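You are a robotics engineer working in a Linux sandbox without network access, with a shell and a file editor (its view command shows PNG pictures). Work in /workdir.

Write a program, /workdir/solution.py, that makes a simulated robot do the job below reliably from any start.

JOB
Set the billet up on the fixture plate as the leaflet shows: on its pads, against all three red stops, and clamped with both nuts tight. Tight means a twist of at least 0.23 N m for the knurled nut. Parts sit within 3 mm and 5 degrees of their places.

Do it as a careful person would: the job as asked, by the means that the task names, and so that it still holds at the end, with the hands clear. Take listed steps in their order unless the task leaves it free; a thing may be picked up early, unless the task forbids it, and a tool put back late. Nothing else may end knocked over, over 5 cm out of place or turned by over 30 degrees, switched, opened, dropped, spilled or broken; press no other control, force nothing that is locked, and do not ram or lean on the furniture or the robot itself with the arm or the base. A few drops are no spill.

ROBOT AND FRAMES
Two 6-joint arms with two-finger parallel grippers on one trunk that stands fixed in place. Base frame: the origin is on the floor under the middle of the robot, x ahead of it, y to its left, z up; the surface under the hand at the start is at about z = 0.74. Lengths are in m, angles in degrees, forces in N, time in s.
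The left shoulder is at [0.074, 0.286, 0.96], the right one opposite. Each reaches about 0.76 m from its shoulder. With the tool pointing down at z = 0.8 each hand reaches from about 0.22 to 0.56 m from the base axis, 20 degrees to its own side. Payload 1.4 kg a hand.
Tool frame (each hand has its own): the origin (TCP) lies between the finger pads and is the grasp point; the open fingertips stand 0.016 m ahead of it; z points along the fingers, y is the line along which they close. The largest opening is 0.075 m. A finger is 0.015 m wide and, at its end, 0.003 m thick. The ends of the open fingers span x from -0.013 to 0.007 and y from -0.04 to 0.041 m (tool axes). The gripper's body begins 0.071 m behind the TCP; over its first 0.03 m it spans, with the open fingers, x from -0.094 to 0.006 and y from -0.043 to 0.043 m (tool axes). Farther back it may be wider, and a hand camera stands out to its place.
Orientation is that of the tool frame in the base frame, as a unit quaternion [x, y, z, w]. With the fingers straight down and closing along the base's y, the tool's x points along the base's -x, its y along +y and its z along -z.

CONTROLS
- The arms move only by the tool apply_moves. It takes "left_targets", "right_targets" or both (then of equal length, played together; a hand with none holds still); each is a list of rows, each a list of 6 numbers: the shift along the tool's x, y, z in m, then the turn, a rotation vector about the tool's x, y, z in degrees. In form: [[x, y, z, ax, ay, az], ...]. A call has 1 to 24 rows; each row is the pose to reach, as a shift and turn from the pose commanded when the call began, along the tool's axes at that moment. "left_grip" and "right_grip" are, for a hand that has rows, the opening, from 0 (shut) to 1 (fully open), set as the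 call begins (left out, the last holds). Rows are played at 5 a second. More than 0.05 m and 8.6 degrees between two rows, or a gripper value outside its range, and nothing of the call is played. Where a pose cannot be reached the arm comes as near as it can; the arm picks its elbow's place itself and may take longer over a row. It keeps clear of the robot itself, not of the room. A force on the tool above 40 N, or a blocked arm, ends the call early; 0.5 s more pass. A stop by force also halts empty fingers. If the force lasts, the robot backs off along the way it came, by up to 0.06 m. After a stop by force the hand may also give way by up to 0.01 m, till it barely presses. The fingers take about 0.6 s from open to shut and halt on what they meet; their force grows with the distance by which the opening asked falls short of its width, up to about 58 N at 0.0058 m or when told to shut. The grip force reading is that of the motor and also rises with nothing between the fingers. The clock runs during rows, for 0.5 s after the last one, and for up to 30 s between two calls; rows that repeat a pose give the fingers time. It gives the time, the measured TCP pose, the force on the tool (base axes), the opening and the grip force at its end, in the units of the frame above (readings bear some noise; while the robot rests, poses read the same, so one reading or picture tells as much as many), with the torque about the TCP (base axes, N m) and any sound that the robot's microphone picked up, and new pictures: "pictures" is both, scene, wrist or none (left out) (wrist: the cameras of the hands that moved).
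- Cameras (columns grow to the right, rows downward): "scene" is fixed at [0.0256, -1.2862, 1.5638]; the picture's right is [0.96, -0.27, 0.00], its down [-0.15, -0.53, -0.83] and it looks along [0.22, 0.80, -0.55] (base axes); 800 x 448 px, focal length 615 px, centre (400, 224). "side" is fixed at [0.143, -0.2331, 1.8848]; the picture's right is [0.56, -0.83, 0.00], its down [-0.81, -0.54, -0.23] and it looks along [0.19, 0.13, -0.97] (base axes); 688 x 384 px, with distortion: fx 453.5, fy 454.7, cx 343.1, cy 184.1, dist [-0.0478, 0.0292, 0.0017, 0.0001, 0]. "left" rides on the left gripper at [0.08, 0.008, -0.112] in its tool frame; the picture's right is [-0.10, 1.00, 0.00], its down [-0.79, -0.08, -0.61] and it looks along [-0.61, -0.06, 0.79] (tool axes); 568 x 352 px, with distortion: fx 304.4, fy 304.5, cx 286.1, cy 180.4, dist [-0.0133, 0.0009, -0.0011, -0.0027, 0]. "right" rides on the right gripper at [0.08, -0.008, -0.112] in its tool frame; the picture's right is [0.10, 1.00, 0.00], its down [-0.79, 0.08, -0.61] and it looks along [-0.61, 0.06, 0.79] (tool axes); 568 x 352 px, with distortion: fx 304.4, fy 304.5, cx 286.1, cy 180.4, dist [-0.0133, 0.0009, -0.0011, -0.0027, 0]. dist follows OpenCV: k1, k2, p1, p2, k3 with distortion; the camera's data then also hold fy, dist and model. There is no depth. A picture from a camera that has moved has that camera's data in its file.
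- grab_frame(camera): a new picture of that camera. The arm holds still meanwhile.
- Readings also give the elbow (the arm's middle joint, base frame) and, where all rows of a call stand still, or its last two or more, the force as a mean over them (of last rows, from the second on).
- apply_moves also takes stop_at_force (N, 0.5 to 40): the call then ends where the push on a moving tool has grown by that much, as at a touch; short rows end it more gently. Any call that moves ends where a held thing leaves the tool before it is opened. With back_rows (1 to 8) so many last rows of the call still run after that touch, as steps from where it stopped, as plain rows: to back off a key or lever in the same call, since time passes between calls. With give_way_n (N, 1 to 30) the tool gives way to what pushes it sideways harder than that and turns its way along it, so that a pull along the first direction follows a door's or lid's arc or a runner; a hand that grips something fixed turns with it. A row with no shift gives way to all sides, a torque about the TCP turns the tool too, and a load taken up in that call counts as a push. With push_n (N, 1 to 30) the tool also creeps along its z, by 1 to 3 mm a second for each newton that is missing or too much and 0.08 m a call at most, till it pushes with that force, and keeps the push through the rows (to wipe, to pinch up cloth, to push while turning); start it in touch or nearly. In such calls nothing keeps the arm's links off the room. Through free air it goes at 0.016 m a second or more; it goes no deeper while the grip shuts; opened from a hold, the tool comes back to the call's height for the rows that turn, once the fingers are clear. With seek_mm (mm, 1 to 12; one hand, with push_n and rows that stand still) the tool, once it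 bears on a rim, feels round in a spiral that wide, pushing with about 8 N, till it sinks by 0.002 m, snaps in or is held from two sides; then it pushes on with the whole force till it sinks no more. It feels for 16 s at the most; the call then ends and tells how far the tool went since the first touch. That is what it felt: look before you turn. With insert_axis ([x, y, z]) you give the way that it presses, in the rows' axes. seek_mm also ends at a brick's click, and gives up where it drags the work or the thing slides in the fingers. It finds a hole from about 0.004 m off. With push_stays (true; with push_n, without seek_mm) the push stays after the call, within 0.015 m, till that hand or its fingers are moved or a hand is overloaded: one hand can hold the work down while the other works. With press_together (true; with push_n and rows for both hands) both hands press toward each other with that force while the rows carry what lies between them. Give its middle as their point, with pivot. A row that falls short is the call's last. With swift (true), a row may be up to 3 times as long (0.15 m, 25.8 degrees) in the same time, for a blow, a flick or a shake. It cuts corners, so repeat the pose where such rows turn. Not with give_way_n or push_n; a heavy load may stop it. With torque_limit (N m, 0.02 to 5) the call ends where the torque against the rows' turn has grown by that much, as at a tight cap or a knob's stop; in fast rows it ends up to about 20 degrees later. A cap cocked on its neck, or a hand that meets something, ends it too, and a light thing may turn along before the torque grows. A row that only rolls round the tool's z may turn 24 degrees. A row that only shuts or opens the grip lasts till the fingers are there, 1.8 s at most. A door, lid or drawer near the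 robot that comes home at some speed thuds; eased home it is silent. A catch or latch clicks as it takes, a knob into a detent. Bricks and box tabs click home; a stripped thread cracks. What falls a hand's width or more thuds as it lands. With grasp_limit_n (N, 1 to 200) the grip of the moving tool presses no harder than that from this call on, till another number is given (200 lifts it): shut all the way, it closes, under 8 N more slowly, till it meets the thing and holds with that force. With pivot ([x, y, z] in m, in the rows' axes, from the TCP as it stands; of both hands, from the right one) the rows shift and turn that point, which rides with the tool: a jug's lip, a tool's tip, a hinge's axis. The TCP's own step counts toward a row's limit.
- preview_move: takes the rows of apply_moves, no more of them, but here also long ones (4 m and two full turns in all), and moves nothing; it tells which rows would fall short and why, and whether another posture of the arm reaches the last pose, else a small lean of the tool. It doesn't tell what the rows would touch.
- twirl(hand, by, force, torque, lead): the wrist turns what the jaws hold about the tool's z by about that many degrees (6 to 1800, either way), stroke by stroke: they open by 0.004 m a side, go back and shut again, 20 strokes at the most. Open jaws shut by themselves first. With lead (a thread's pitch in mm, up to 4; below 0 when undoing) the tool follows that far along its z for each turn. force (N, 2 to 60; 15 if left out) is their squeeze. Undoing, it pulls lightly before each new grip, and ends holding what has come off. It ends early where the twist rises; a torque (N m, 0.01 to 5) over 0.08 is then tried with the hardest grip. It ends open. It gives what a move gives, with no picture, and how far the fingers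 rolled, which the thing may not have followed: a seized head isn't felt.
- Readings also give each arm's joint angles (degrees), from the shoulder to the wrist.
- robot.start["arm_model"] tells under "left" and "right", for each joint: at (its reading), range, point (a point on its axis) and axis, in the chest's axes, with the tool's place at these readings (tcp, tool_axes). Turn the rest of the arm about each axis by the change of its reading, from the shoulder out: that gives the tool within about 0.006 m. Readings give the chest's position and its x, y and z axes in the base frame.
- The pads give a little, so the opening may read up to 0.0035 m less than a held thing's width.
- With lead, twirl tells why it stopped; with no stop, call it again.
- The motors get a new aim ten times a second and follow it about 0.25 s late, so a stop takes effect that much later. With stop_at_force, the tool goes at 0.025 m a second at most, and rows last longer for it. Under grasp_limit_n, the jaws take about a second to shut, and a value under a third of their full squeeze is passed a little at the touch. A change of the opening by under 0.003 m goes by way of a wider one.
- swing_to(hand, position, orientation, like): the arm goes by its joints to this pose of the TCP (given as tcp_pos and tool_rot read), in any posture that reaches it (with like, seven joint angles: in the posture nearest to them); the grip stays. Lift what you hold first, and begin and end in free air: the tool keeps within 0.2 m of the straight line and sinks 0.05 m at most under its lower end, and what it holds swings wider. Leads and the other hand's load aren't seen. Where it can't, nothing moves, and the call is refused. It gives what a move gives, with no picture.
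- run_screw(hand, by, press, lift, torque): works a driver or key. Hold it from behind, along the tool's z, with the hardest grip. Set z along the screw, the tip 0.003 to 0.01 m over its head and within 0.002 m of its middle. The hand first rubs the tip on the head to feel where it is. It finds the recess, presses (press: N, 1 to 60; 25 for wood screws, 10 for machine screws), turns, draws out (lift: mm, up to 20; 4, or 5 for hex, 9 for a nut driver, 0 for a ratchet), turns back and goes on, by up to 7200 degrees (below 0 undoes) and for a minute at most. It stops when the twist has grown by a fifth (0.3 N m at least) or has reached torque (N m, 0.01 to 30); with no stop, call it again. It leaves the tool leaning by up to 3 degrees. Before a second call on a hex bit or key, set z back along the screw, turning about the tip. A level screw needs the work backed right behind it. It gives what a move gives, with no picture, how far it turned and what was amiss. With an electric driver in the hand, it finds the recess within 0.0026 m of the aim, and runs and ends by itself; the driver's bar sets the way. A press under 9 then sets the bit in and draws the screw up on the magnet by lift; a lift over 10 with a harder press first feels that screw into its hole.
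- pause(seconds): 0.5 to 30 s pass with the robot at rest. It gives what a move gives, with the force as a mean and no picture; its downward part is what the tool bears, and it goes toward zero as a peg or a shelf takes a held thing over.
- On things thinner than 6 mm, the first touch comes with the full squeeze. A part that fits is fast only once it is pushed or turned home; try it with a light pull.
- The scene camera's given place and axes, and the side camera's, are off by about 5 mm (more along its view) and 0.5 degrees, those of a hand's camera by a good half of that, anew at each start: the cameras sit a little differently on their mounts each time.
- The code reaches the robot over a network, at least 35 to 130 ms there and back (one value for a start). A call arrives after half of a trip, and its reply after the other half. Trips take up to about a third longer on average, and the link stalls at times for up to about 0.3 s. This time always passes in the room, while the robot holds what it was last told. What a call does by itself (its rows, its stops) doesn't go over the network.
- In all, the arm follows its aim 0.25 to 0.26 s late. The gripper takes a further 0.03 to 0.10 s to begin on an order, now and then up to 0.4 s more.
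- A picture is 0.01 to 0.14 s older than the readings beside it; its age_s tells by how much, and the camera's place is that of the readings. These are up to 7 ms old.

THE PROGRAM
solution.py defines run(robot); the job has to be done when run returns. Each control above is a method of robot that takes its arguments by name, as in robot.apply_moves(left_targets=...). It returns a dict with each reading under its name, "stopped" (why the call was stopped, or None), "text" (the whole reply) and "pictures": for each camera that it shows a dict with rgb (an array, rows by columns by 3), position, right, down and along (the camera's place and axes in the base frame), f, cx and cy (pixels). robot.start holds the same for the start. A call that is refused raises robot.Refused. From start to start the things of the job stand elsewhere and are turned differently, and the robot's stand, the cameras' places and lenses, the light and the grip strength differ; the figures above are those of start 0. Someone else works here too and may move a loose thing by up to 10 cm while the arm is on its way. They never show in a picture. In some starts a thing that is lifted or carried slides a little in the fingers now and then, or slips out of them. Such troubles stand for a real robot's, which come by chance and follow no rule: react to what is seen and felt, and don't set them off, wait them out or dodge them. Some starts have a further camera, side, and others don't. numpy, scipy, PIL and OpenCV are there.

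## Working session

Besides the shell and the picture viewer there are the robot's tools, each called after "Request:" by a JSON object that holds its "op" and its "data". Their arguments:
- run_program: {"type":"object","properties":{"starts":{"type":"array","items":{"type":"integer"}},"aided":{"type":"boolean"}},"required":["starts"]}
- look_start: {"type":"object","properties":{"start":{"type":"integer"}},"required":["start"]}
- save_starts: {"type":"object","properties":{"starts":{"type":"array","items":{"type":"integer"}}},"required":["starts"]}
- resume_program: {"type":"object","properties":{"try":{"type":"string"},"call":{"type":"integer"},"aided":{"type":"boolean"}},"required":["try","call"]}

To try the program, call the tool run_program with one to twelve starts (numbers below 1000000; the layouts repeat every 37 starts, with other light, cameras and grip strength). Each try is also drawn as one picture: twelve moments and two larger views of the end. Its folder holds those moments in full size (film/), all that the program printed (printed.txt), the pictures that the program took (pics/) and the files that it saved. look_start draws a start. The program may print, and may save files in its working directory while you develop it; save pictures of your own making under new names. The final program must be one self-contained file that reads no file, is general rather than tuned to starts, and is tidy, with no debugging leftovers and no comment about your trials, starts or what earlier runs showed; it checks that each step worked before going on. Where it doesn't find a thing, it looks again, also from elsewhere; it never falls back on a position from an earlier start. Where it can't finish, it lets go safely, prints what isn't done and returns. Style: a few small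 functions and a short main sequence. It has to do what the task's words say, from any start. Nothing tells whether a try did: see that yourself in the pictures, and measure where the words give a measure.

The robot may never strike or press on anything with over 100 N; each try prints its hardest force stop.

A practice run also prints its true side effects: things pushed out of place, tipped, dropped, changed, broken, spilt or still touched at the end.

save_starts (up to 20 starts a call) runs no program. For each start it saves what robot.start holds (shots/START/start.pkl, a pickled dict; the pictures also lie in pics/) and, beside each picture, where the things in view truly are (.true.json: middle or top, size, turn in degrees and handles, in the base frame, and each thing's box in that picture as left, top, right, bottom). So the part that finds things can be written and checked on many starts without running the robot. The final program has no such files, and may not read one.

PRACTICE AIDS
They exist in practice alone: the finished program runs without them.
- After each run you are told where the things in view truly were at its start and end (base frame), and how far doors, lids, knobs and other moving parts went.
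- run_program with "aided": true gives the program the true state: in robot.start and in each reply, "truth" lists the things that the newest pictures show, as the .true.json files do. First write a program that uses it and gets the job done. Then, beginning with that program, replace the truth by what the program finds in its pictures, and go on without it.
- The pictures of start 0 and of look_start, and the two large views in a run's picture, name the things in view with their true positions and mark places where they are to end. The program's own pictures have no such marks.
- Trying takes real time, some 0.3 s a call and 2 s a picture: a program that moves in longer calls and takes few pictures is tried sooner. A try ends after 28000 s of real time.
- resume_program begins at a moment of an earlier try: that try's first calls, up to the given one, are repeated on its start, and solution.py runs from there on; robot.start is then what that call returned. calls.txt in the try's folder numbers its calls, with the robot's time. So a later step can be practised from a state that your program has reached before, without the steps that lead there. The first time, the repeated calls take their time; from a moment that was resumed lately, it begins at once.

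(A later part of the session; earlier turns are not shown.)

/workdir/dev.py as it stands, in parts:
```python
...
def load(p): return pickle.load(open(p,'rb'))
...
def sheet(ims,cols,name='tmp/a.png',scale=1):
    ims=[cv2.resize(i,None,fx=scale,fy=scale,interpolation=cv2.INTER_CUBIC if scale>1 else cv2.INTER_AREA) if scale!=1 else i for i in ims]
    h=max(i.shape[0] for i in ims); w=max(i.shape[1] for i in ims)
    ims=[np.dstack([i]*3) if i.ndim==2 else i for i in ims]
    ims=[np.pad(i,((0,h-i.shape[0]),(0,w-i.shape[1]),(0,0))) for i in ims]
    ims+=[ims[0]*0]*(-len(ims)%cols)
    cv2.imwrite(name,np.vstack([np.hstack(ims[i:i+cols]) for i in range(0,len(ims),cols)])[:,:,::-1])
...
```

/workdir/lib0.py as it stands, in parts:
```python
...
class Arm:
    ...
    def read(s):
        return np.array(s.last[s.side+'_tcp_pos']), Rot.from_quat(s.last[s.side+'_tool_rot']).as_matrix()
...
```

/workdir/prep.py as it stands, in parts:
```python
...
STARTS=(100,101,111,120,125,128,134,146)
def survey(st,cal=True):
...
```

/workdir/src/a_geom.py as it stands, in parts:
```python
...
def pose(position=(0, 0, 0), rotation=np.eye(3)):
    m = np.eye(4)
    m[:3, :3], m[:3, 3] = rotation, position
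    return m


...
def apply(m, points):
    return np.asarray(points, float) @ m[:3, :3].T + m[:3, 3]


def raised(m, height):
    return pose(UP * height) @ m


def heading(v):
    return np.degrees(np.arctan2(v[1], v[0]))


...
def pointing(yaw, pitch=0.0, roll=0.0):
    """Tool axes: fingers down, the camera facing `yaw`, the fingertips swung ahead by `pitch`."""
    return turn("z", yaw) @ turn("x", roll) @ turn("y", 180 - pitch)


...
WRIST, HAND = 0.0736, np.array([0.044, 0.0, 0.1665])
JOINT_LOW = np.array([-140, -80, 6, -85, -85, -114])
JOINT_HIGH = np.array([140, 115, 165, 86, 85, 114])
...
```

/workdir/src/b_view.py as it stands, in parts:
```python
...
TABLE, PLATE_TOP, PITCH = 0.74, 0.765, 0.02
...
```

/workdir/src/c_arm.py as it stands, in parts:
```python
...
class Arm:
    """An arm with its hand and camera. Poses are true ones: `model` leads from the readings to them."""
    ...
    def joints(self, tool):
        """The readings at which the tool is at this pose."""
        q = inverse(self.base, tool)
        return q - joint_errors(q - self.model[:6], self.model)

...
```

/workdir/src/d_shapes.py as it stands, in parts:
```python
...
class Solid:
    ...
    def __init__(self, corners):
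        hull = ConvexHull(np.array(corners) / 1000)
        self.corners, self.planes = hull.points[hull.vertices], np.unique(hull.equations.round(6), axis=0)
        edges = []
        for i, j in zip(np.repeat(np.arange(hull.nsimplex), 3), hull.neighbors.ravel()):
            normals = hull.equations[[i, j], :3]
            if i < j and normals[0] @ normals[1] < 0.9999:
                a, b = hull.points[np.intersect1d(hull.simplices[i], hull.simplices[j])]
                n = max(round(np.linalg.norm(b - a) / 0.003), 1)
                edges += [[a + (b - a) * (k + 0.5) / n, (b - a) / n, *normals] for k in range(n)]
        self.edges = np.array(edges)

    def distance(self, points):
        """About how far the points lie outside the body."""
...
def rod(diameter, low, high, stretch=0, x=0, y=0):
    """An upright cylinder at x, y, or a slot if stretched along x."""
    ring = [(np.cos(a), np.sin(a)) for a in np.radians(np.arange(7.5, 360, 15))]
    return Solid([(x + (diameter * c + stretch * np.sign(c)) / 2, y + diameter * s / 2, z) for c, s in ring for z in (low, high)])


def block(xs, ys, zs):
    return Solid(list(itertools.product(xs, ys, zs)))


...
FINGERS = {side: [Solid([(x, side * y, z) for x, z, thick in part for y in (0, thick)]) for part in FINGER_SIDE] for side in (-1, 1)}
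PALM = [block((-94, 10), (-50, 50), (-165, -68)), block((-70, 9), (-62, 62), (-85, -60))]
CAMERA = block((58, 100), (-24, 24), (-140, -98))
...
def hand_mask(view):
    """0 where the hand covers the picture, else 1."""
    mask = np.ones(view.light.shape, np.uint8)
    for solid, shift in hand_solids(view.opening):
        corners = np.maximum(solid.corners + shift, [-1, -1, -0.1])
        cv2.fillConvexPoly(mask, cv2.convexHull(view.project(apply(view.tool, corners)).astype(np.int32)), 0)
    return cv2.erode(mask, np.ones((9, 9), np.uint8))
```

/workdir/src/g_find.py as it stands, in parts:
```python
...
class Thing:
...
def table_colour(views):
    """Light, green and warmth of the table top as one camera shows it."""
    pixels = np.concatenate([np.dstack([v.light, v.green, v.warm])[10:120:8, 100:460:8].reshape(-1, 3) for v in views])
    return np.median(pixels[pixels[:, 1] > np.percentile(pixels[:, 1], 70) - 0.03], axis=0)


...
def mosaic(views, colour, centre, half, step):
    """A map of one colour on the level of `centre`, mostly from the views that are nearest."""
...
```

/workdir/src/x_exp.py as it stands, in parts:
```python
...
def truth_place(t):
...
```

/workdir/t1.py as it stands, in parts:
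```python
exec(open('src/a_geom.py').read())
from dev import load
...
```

View /workdir/start0/pics/000_scene.png

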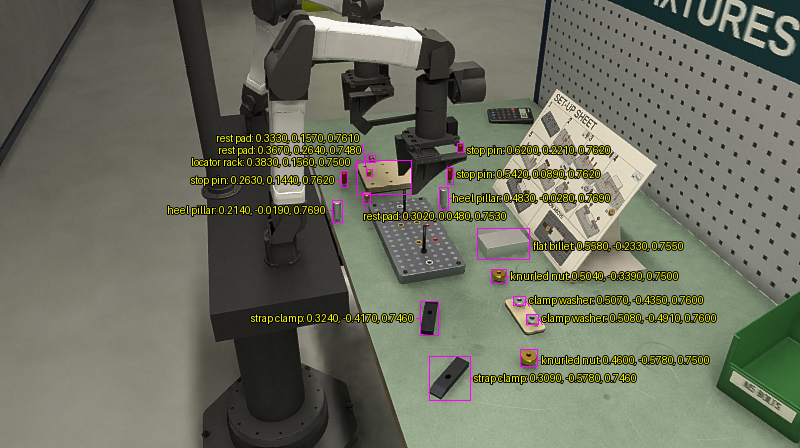

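```bash
cd /workdir && cat shots/23/pics/000_scene.true.json | head -c 5000; echo; ls shots/23/pics; ls runs/015_start111 runs/015_start111/pics | head -30
```

```text
{"time_s": 0.0, "things": [{"name": "rest pad", "centre": [0.43, 0.289, 0.753], "size": [0.016, 0.016, 0.027], "yaw": 137.0, "tilt": 0, "foot_top_z": [0.74, 0.767], "box": [390, 400, 399, 412]}, {"name": "rest pad", "centre": [0.399, 0.236, 0.753], "size": [0.016, 0.016, 0.027], "yaw": -58.0, "tilt": 0, "foot_top_z": [0.74, 0.767], "box": [413, 376, 421, 387]}, {"name": "rest pad", "centre": [0.381, 0.184, 0.753], "size": [0.016, 0.016, 0.027], "yaw": 17.0, "tilt": 0, "foot_top_z": [0.74, 0.767], "box": [427, 352, 436, 363]}, {"name": "stop pin", "centre": [0.401, 0.119, 0.762], "size": [0.016, 0.016, 0.045], "yaw": 83.0, "tilt": 0, "foot_top_z": [0.74, 0.785], "box": [422, 316, 431, 332]}, {"name": "stop pin", "centre": [0.425, -0.161, 0.762], "size": [0.016, 0.016, 0.045], "yaw": 2.0, "tilt": 0, "foot_top_z": [0.74, 0.785], "box": [433, 211, 441, 226]}, {"name": "stop pin", "centre": [0.502, 0.08, 0.762], "size": [0.016, 0.016, 0.045], "yaw": -156.0, "tilt": 0, "foot_top_z": [0.74, 0.785], "box": [378, 291, 386, 307]}, {"name": "heel pillar", "centre": [0.762, 0.086, 0.769], "size": [0.02, 0.02, 0.057], "yaw": 72.0, "tilt": 0, "foot_top_z": [0.74, 0.797], "box": [255, 268, 268, 288]}, {"name": "heel pillar", "centre": [0.387, -0.104, 0.769], "size": [0.02, 0.02, 0.057], "yaw": -116.0, "tilt": 0, "foot_top_z": [0.74, 0.797], "box": [444, 228, 455, 248]}, {"name": "flat billet", "centre": [0.651, -0.076, 0.755], "size": [0.104, 0.056, 0.03], "yaw": -53.0, "tilt": 0, "foot_top_z": [0.74, 0.77], "box": [315, 211, 354, 258]}, {"name": "strap clamp", "centre": [0.521, -0.439, 0.746], "size": [0.094, 0.026, 0.012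], "yaw": 145.0, "tilt": 0, "foot_top_z": [0.74, 0.752], "box": [403, 134, 433, 155]}, {"name": "clamp washer", "centre": [0.664, -0.236, 0.76], "size": [0.024, 0.023, 0.005], "yaw": -109.0, "tilt": 0, "foot_top_z": [0.758, 0.763], "box": [343, 180, 352, 188]}, {"name": "strap clamp", "centre": [0.416, -0.381, 0.746], "size": [0.094, 0.026, 0.012], "yaw": 115.0, "tilt": 0, "foot_top_z": [0.74, 0.752], "box": [443, 151, 463, 177]}, {"name": "clamp washer", "centre": [0.645, -0.289, 0.76], "size": [0.024, 0.023, 0.005], "yaw": -109.0, "tilt": 0, "foot_top_z": [0.758, 0.763], "box": [355, 167, 364, 174]}, {"name": "knurled nut", "centre": [0.53, -0.281, 0.75], "size": [0.03, 0.029, 0.02], "yaw": 162.0, "tilt": 0, "foot_top_z": [0.74, 0.76], "box": [397, 175, 409, 187]}, {"name": "knurled nut", "centre": [0.515, -0.358, 0.75], "size": [0.03, 0.029, 0.02], "yaw": -31.0, "tilt": 0, "foot_top_z": [0.74, 0.76], "box": [409, 156, 420, 167]}, {"name": "locator rack", "centre": [0.54, 0.19, 0.75], "size": [0.14, 0.14, 0.02], "yaw": -90.0, "tilt": 0, "foot_top_z": [0.74, 0.76], "box": [306, 309, 392, 389]}]}
000_left.json
000_left.png
000_left.true.json
000_right.json
000_right.png
000_right.true.json
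000_scene.json
000_scene.png
000_scene.true.json
000_side.json
000_side.png
000_side.true.json
runs/015_start111:
calls.txt
film
film.png
log.pkl
pics
printed.txt
solution.py

runs/015_start111/pics:
000_left.json
000_left.png
000_right.json
000_right.png
000_scene.json
000_scene.png
000_side.json
000_side.png
005_right.json
005_right.png
007_right.json
007_right.png
010_right.json
010_right.png
012_right.json
012_right.png
015_right.json
015_right.png
017_right.json
017_right.png
```

```bash
cd /workdir && cat > tmp/x.py <<'E'
import json,glob,pickle,numpy as np
P=pickle.load(open('tmp/plates.pkl','rb'))
print(type(P), list(P.items())[:2] if isinstance(P,dict) else P[:2])
for st in range(37):
    T={}
    for f in glob.glob(f'shots/{st}/pics/*.true.json'):
        for t in json.load(open(f))['things']: T[t['name'],tuple(t['centre'])]=t
    names=[k[0] for k in T]
    lf=[t for t in T.values() if t['name']=='leaflet']
    print(st,len(T),[n for n,c in (('rest pad',3),('stop pin',3),('heel pillar',2),('flat billet',1),('strap clamp',2),('clamp washer',2),('knurled nut',2),('locator rack',1),('washer stand',1)) if names.count(n)!=c],[(t['centre'],t['size'],t['yaw']) for t in lf], set(names)-{'rest pad','stop pin','heel pillar','flat billet','strap clamp','clamp washer','knurled nut','locator rack','washer stand','leaflet'} or '')
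E
python - < tmp/x.py
```

```text
<class 'dict'> [(0, (np.float64(0.3660000000000002), np.float64(-0.16599999999999981), 0)), (1, (np.float64(0.3700000000000002), np.float64(-0.1419999999999998), 0))]
0 16 ['washer stand'] [] 
1 16 ['washer stand'] [] 
2 16 ['washer stand'] [] 
3 16 ['washer stand'] [] 
4 16 ['washer stand'] [] 
5 16 ['washer stand'] [] 
6 16 ['washer stand'] [] 
7 16 ['washer stand'] [] 
8 16 ['washer stand'] [] 
9 16 ['washer stand'] [] 
10 16 ['washer stand'] [] 
11 16 ['washer stand'] [] 
12 16 ['washer stand'] [] 
13 16 ['washer stand'] [] 
14 16 ['washer stand'] [] 
15 16 ['washer stand'] [] 
16 16 ['washer stand'] [] 
17 16 ['washer stand'] [] 
18 16 ['washer stand'] [] 
19 16 ['washer stand'] [] 
20 16 ['washer stand'] [] 
21 16 ['locator rack'] [] 
22 16 ['washer stand'] [] 
23 16 ['washer stand'] [] 
24 16 ['washer stand'] [] 
25 16 ['washer stand'] [] 
26 16 ['washer stand'] [] 
27 16 ['washer stand'] [] 
28 15 ['locator rack', 'washer stand'] [] 
29 16 ['washer stand'] [] 
30 16 ['washer stand'] [] 
31 16 ['washer stand'] [] 
32 16 ['washer stand'] [] 
33 16 ['washer stand'] [] 
34 16 ['washer stand'] [] 
35 16 ['washer stand'] [] 
36 16 ['washer stand'] [] 
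```

```bash
cd /workdir && cat > tmp/x.py <<'E'
from prep import *
for st in STARTS:
    arms,V,P,T=survey(st)
    print(st,st%37,P[:2,3],[(t['centre'],t['size'],t['yaw'],t['tilt']) for t in T if t['name']=='leaflet'],[(t['centre'],t['yaw']) for t in T if 'billet' in t['name']])
arms,V,P,T=survey(134)
for A in arms: A.table=table_colour([v for v in V if v.arm is A and v.tag=='survey'])
ims=[]
for st in (134,101,128):
    arms,V,P,T=survey(st)
    for A in arms: A.table=table_colour([v for v in V if v.arm is A and v.tag=='survey'])
    C=np.array([.6,-.06,.74]); H=(.45,.66)
    ims.append((np.clip(mosaic(V,'pale',C,H,.003),0,1)*255).astype(np.uint8)[::-1,::-1])
    tot=w=0
    for v in V: v.colours.update({c:np.where(hand_mask(v)>0,v.rgb[...,i]/255,np.nan).astype(np.float32) for i,c in enumerate('rgb')})
    ims.append((np.clip(np.dstack([mosaic(V,c,C,H,.003) for c in 'rgb']),0,1)*255).astype(np.uint8)[::-1,::-1])
sheet(ims,2)
E
python - < tmp/x.py
```

```text
100 26 [ 0.42 -0.09] [] [([0.588, -0.164, 0.755], -67.0)]
101 27 [ 0.47 -0.12] [] [([0.618, -0.137, 0.755], -59.0)]
111 0 [ 0.37 -0.15] [([0.737, -0.181, 0.873], [0.42, 0.193, 0.265], -91.0, 0)] [([0.558, -0.233, 0.755], 1.0)]
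120 9 [ 0.41 -0.06] [] [([0.609, -0.029, 0.755], -137.0)]
125 14 [ 0.37 -0.15] [([0.701, -0.17, 0.873], [0.42, 0.193, 0.265], -99.0, 0)] [([0.493, -0.283, 0.755], 74.0)]
128 17 [ 0.42 -0.1 ] [] [([0.601, -0.17, 0.755], 140.0)]
134 23 [ 0.52 -0.11] [] [([0.651, -0.076, 0.755], -53.0)]
146 35 [ 0.41 -0.  ] [] [([0.578, 0.063, 0.755], 93.0)]
```

View /workdir/tmp/a.png

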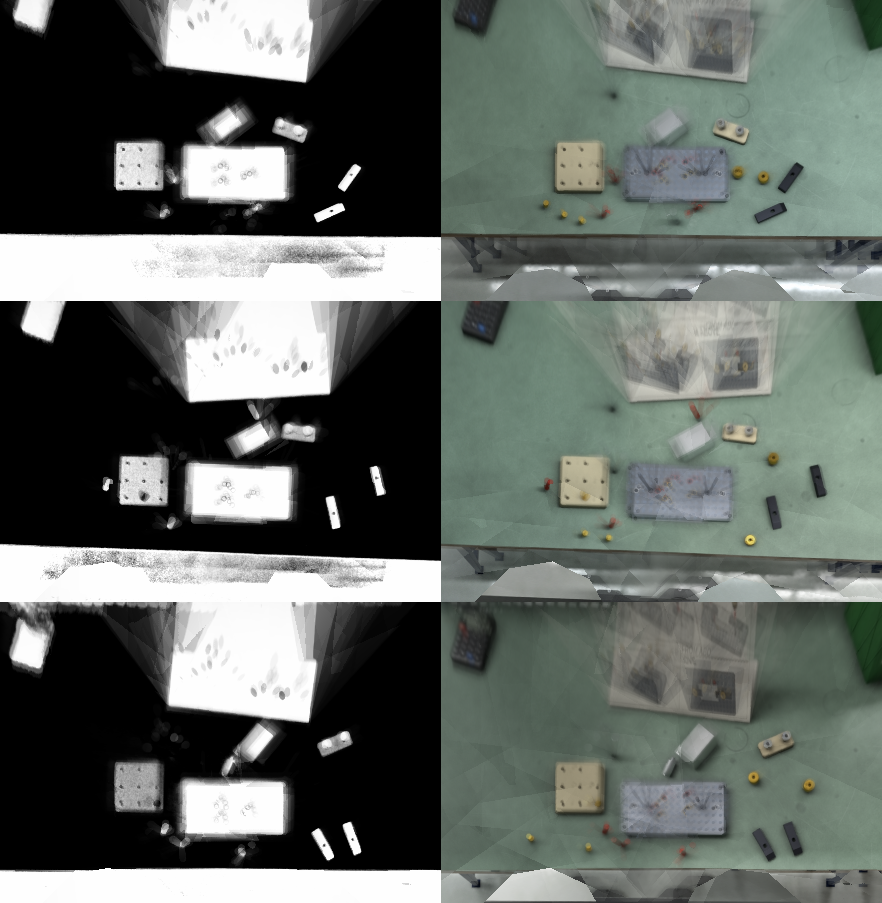

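```bash
cd /workdir && python - <<'E'
import re
s=open('src/d_shapes.py').read()
s=s.replace('''        self.edges = np.array(edges)

''','''        self.edges, self.faces = np.array(edges), hull.points[hull.simplices]

    def skin(self, pitch):
        """Points all over the surface."""
        points = []
        for face in self.faces:
            n = int(np.linalg.norm(face - np.roll(face, 1, axis=0), axis=1).max() / pitch) + 1
            points += [np.array([i, j, n - i - j]) / n @ face for i in range(n + 1) for j in range(n + 1 - i)]
        return np.array(points)[np.unique(np.round(np.array(points) * 2 / pitch), axis=0, return_index=True)[1]]

''')
open('src/d_shapes.py','w').write(s)
s=open('src/a_geom.py').read()
s=s.replace("JOINT_LOW = np.array([-140, -80, 6, -85, -85, -114])","JOINT_LOW = np.array([-140, -80, 18, -85, -85, -114])")
open('src/a_geom.py','w').write(s)
E
cat > src/h_plan.py <<'E'


# ---------------------------------------------------------------- planning grasps

GRIP, TIP_CORNERS = np.array([0.0015, 0, 0.012]), np.array([[0.0065, 0, 0.016], [-0.0045, 0, 0.014]])
FINGER_SKIN = np.concatenate([solid.skin(0.006) for solid in FINGERS[1]])
BODY_SKIN = np.concatenate([solid.skin(0.016) for solid in PALM + [CAMERA]])
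GAP = 0.016


def hand_points(opening):
    finger = FINGER_SKIN + [0, opening / 2, 0]
    return np.concatenate([finger, finger * [1, -1, 1]])


class Heights:
    """A map of how high the bodies stand, with each of the margins around them."""

    STEP, CORNER, MARGINS = 0.002, np.array([-0.2, -0.9]), np.array([0.002, 0.004, 0.006, 0.01, 0.016])

    def __init__(self, bodies):
        heights = np.full((600, 900), TABLE, np.float32)
        for solid, place in bodies:
            corners = apply(place, solid.corners)
            mask = np.zeros(heights.shape, np.uint8)
            cv2.fillConvexPoly(mask, cv2.convexHull(self.cells(corners)[:, ::-1].astype(np.int32)), 1)
            heights[mask > 0] = np.maximum(heights[mask > 0], corners[:, 2].max())
        discs = (cv2.getStructuringElement(cv2.MORPH_ELLIPSE, (2 * round(m / self.STEP) + 1,) * 2) for m in self.MARGINS)
        self.maps = np.dstack([cv2.dilate(heights, disc) for disc in discs])

    def cells(self, points):
        return np.clip(np.round((points[:, :2] - self.CORNER) / self.STEP).astype(int), 0, [599, 899])

    def margin(self, points, over=0.0):
        """The widest margin with which all the points stay that far over everything; 0 if there is none."""
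        i, j = self.cells(points).T
        return np.max(self.MARGINS * np.all(self.maps[i, j] < points[:, 2:] - over, axis=0))

    def clearance(self, tool, opening, over=0.001):
        return min(self.margin(apply(tool, hand_points(opening)), over), self.margin(apply(tool, BODY_SKIN), over + 0.002))


def hold(kind, spin, tilt):
    """The tool's pose in the frame of a part that it grips."""
    axes = pointing(spin, tilt)
    drop = max(*((GRIP - TIP_CORNERS) @ axes[2]), 0.003)
    return pose([kind.middle, 0, kind.low + drop] - axes @ GRIP, axes)


def grasp_cost(arm, tool, opening, lift, heights):
    """How awkward this pose of the hand is; None if it is out of reach or touches something."""
    lean = np.degrees(np.arccos(-tool[2, 2]))
    room = arm.room(tool) if lean < 72 else 0
    room = min(room, arm.room(raised(tool, lift))) if room > 3 else 0
    clearance = heights.clearance(tool, opening) if room > 3 else 0
    if clearance:
        return (lean / 25) ** 2 + (max(20 - room, 0) / 10) ** 2 + (arm.joints(tool)[5] / 100) ** 2 + (0.006 / clearance) ** 2


def grasps(arms, kind, place, heights, lift):
    """For each arm and way of holding the part, the best pose of the tool with the part at this place: (cost, pose)."""
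    best, up = {}, place[2, :3]
    spins = (heading(up), heading(up) + 180) if kind.round and abs(up[2]) < 0.9 else kind.spins
    for arm, tilt, flip in itertools.product(arms, range(-180, 180, 5), (0, 180) if kind is STRAP else (0,)):
        if -np.cos(np.radians(tilt)) * up[2] + abs(np.sin(np.radians(tilt))) * np.hypot(*up[:2]) * -1 < -0.3:
            for spin in spins:
                tool = place @ hold(kind, spin + flip, tilt)
                cost = grasp_cost(arm, tool, kind.width + GAP, lift, heights)
                if cost is not None and cost < best.get((arm, tilt, flip), [np.inf])[0]:
                    best[arm, tilt, flip] = cost, tool
    return best
E
cat > lay.py <<'E'
import sys,time,pickle,glob,json
for f in ('a_geom','b_view','c_arm','d_shapes','e_fit','f_parts','g_find','h_plan'): exec(open(f'src/{f}.py').read())
from dev import load,sheet,overlay
exec(open('src/x_exp.py').read())
np.set_printoptions(precision=3,suppress=True,linewidth=220)
def layout(st):
    T={}
    for f in glob.glob(f'shots/{st}/pics/*.true.json'):
        for t in json.load(open(f))['things']: T[t['name'],tuple(t['centre'])]=t
    class Rb: start=load(f'shots/{st}/start.pkl')
    arms=[Arm(Rb,s) for s in ('right','left')]
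    p=load('tmp/plates.pkl')[st]
    return arms,pose([p[0],p[1],PLATE_TOP]),[Thing(*truth_place(t)) for t in T.values()]
E
cat > tmp/p1.py <<'E'
from lay import *
print(len(FINGER_SKIN),len(BODY_SKIN))
COL=[rod(100,800,1100,0,60,y) for y in (-300,300)]
for st in range(37):
    arms,P,TH=layout(st); t0=time.time(); out=[]
    def H(skip): return Heights([(s,P) for s in FIXTURE]+[(s,pose()) for s in COL+[BEAM]]+[(block((30*k,30*k+30),(-215,215),(0,min(52*k+52,270))),P@pose([.25,-.03,-.025])) for k in range(7)]+[(s,t.place) for t in TH if t is not skip for s in t.kind.shape])
    for K in STEPS:
        seats=[P@s for s in K.seats]; th=[t for t in TH if t.kind is K]
        G=[grasps(arms,K,t.place,H(t),.02) for t in th]; h=H(None); S=[grasps(arms,K,raised(s,.004*(K is WASHER)),h,K.entry+.008) for s in seats]
        C={}
        for i,g in enumerate(G):
            for j,s in enumerate(S):
                C[i,j]=min([(g[k][0]+s[k][0],k[0].side[0]+str(k[1])) for k in g if k in s],default=(99,'NONE' if g else 'NOPICK'))
        perm=min(itertools.permutations(range(len(th))),key=lambda p:sum(C[i,j][0] for i,j in enumerate(p)))
        out.append(K.name[:3]+' '+','.join(C[i,j][1] for i,j in enumerate(perm)))
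        for i,j in enumerate(perm): th[i].place=seats[j]
    print(st,' | '.join(out),round(time.time()-t0))
E
python - < tmp/p1.py
```

```text
803 954
0 pad NONE,l10,r0 | sto r5,l15,l25 | bil r20 | hee r10,r0 | str r0,r0 | was r0,r5 | nut r0,r5 13
1 pad l5,l10,r0 | sto l5,r0,l20 | bil l40 | hee r0,r0 | str r-10,r0 | was r5,r10 | nut r20,r0 17
2 pad l5,l10,NOPICK | sto l5,r5,l40 | bil NOPICK | hee l40,l0 | str r20,r0 | was r15,r5 | nut r5,r40 12
3 pad l0,r0,NOPICK | sto l0,r0,r0 | bil r20 | hee l0,r25 | str r0,r0 | was r0,r5 | nut r0,r5 17
4 pad l5,l0,r0 | sto l15,l5,l0 | bil r-5 | hee l0,l20 | str r0,r10 | was r10,r0 | nut r0,r10 12
5 pad l0,l5,r0 | sto l15,l-50,r10 | bil r20 | hee l20,r15 | str r0,r10 | was r10,r15 | nut r0,r10 12
6 pad l0,l-5,r-5 | sto l0,l0,l5 | bil l10 | hee l15,l-5 | str NOPICK,r0 | was r0,r0 | nut r5,r0 12
7 pad r0,l10,l5 | sto r0,r-5,l5 | bil r0 | hee l5,r15 | str NONE,r0 | was r0,r0 | nut r0,r0 13
8 pad l0,l5,r0 | sto l0,l10,l30 | bil l25 | hee r0,NOPICK | str r10,r5 | was r5,r10 | nut r10,r0 11
9 pad l0,NONE,r0 | sto l15,l0,l25 | bil r35 | hee l15,r10 | str r10,r0 | was r25,r25 | nut r10,r0 10
10 pad l5,r5,l0 | sto l0,l10,l20 | bil r25 | hee l50,l10 | str l35,r0 | was r20,r20 | nut r15,r5 10
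11 pad l5,l5,l0 | sto l20,r10,l0 | bil r30 | hee r0,l35 | str l45,r0 | was r20,r10 | nut r5,r20 11
12 pad l0,r5,l15 | sto l30,l5,l0 | bil r50 | hee l20,l10 | str r0,r25 | was r30,r20 | nut r20,r5 12
13 pad l5,l-5,l0 | sto l0,r0,l0 | bil r20 | hee l15,l0 | str r0,r10 | was r15,r15 | nut r10,r10 8
14 pad l5,r5,r0 | sto l5,r5,l15 | bil r0 | hee r25,r0 | str r0,r0 | was r5,r5 | nut r0,r0 10
15 pad l5,l0,r0 | sto l0,l15,r0 | bil r20 | hee l5,r-5 | str r-5,r0 | was r5,r0 | nut r0,r0 13
16 pad l0,r5,l5 | sto l0,r0,r10 | bil r0 | hee r20,l20 | str r0,r0 | was r10,r10 | nut r0,r0 11
17 pad l10,r10,l5 | sto r0,r0,l5 | bil r25 | hee r-50,l25 | str NONE,r0 | was r20,r25 | nut r0,r5 11
18 pad l0,l0,r0 | sto l5,r5,l20 | bil r20 | hee l15,l10 | str r0,r10 | was r10,r5 | nut r0,r10 12
19 pad l0,l5,r0 | sto r0,l15,l0 | bil r20 | hee l5,r25 | str r0,r0 | was r10,r15 | nut r0,r0 13
20 pad l10,l0,r15 | sto l15,l0,r25 | bil r20 | hee l35,l25 | str r10,r0 | was r10,r10 | nut r10,r0 12
21 pad l0,l0,l10 | sto r5,l5,l0 | bil r20 | hee l0,l25 | str r0,r0 | was r5,r0 | nut r0,r5 12
22 pad l0,l5,r5 | sto l0,r0,l25 | bil l40 | hee r0,l30 | str r10,r0 | was r10,r15 | nut r0,r10 13
23 pad l40,r35,r25 | sto r15,r15,r25 | bil NOPICK | hee NOPICK,r0 | str r25,r-5 | was r30,r25 | nut r10,r20 10
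24 pad l5,l0,l0 | sto l0,l5,l20 | bil l25 | hee l30,r0 | str l10,r-5 | was r15,r10 | nut r15,r5 11
25 pad l0,l5,l0 | sto r5,l0,l5 | bil l25 | hee l0,l20 | str r20,r0 | was r15,r10 | nut r0,r20 11
26 pad l15,l10,r5 | sto r25,l-45,r0 | bil NOPICK | hee l10,r40 | str r10,r5 | was r5,r10 | nut r0,r5 11
27 pad r20,l-10,r0 | sto l20,r10,r45 | bil NOPICK | hee l50,r35 | str r0,r15 | was r30,r30 | nut r5,r15 12
28 pad l20,l30,l15 | sto l30,r20,l20 | bil NOPICK | hee l10,r20 | str r40,r10 | was r40,r30 | nut r10,r25 10
29 pad l5,l15,l25 | sto l20,l10,r10 | bil r25 | hee l25,l35 | str r25,r0 | was r30,r30 | nut r5,r20 10
30 pad l0,l0,r0 | sto l45,l0,l10 | bil l10 | hee l25,l5 | str l10,NOPICK | was r10,r0 | nut r10,r0 13
31 pad l30,l35,r35 | sto l35,l25,r20 | bil NOPICK | hee r30,l15 | str NOPICK,r10 | was r30,r25 | nut r25,r10 11
32 pad l5,r0,NOPICK | sto l5,r15,r10 | bil r5 | hee r0,r0 | str r0,r0 | was r0,r5 | nut r0,r0 11
33 pad l0,l5,l10 | sto l-50,l20,l10 | bil r20 | hee l0,l30 | str r20,r0 | was r25,r25 | nut r5,r15 11
34 pad l0,l0,l0 | sto l25,l0,l0 | bil l15 | hee l10,l0 | str r0,r15 | was r15,r5 | nut r0,r15 12
35 pad l0,l0,NOPICK | sto l0,l5,l20 | bil l40 | hee l10,r-50 | str NONE,r0 | was r15,r5 | nut r15,r5 15
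36 pad l5,l20,l10 | sto r20,l5,l20 | bil l25 | hee r0,r5 | str r5,r0 | was r5,r5 | nut r30,r0 15
```

```bash
cd /workdir && cat > tmp/p2.py <<'E'
from lay import *
COL=[rod(100,800,1100,0,60,y) for y in (-300,300)]
ims=[]
for st in (2,3,32,35,6,30,31,8,23,26,27,28):
    arms,P,TH=layout(st)
    h=Heights([(s,P) for s in FIXTURE]+[(s,pose()) for s in COL+[BEAM]]+[(block((30*k,30*k+30),(-215,215),(0,min(52*k+52,270))),P@pose([.25,-.03,-.025])) for k in range(7)]+[(s,t.place) for t in TH for s in t.kind.shape])
    im=cv2.applyColorMap(np.clip((h.maps[...,0]-.73)*2500,0,255).astype(np.uint8),cv2.COLORMAP_JET)[...,::-1].copy()
    for A in arms:
        c=h.cells(A.base[None])[0][::-1]
        for r in (.49,.67): cv2.circle(im,(int(c[0]),int(c[1])),int(r/.002),(255,255,255),1)
    im=im[130:520,130:700][::-1,::-1].copy(); cv2.putText(im,str(st),(5,25),0,1,(255,255,255),2); ims.append(im)
sheet(ims,3,scale=.85)
E
python - < tmp/p2.py
```

```text
(no output)
```

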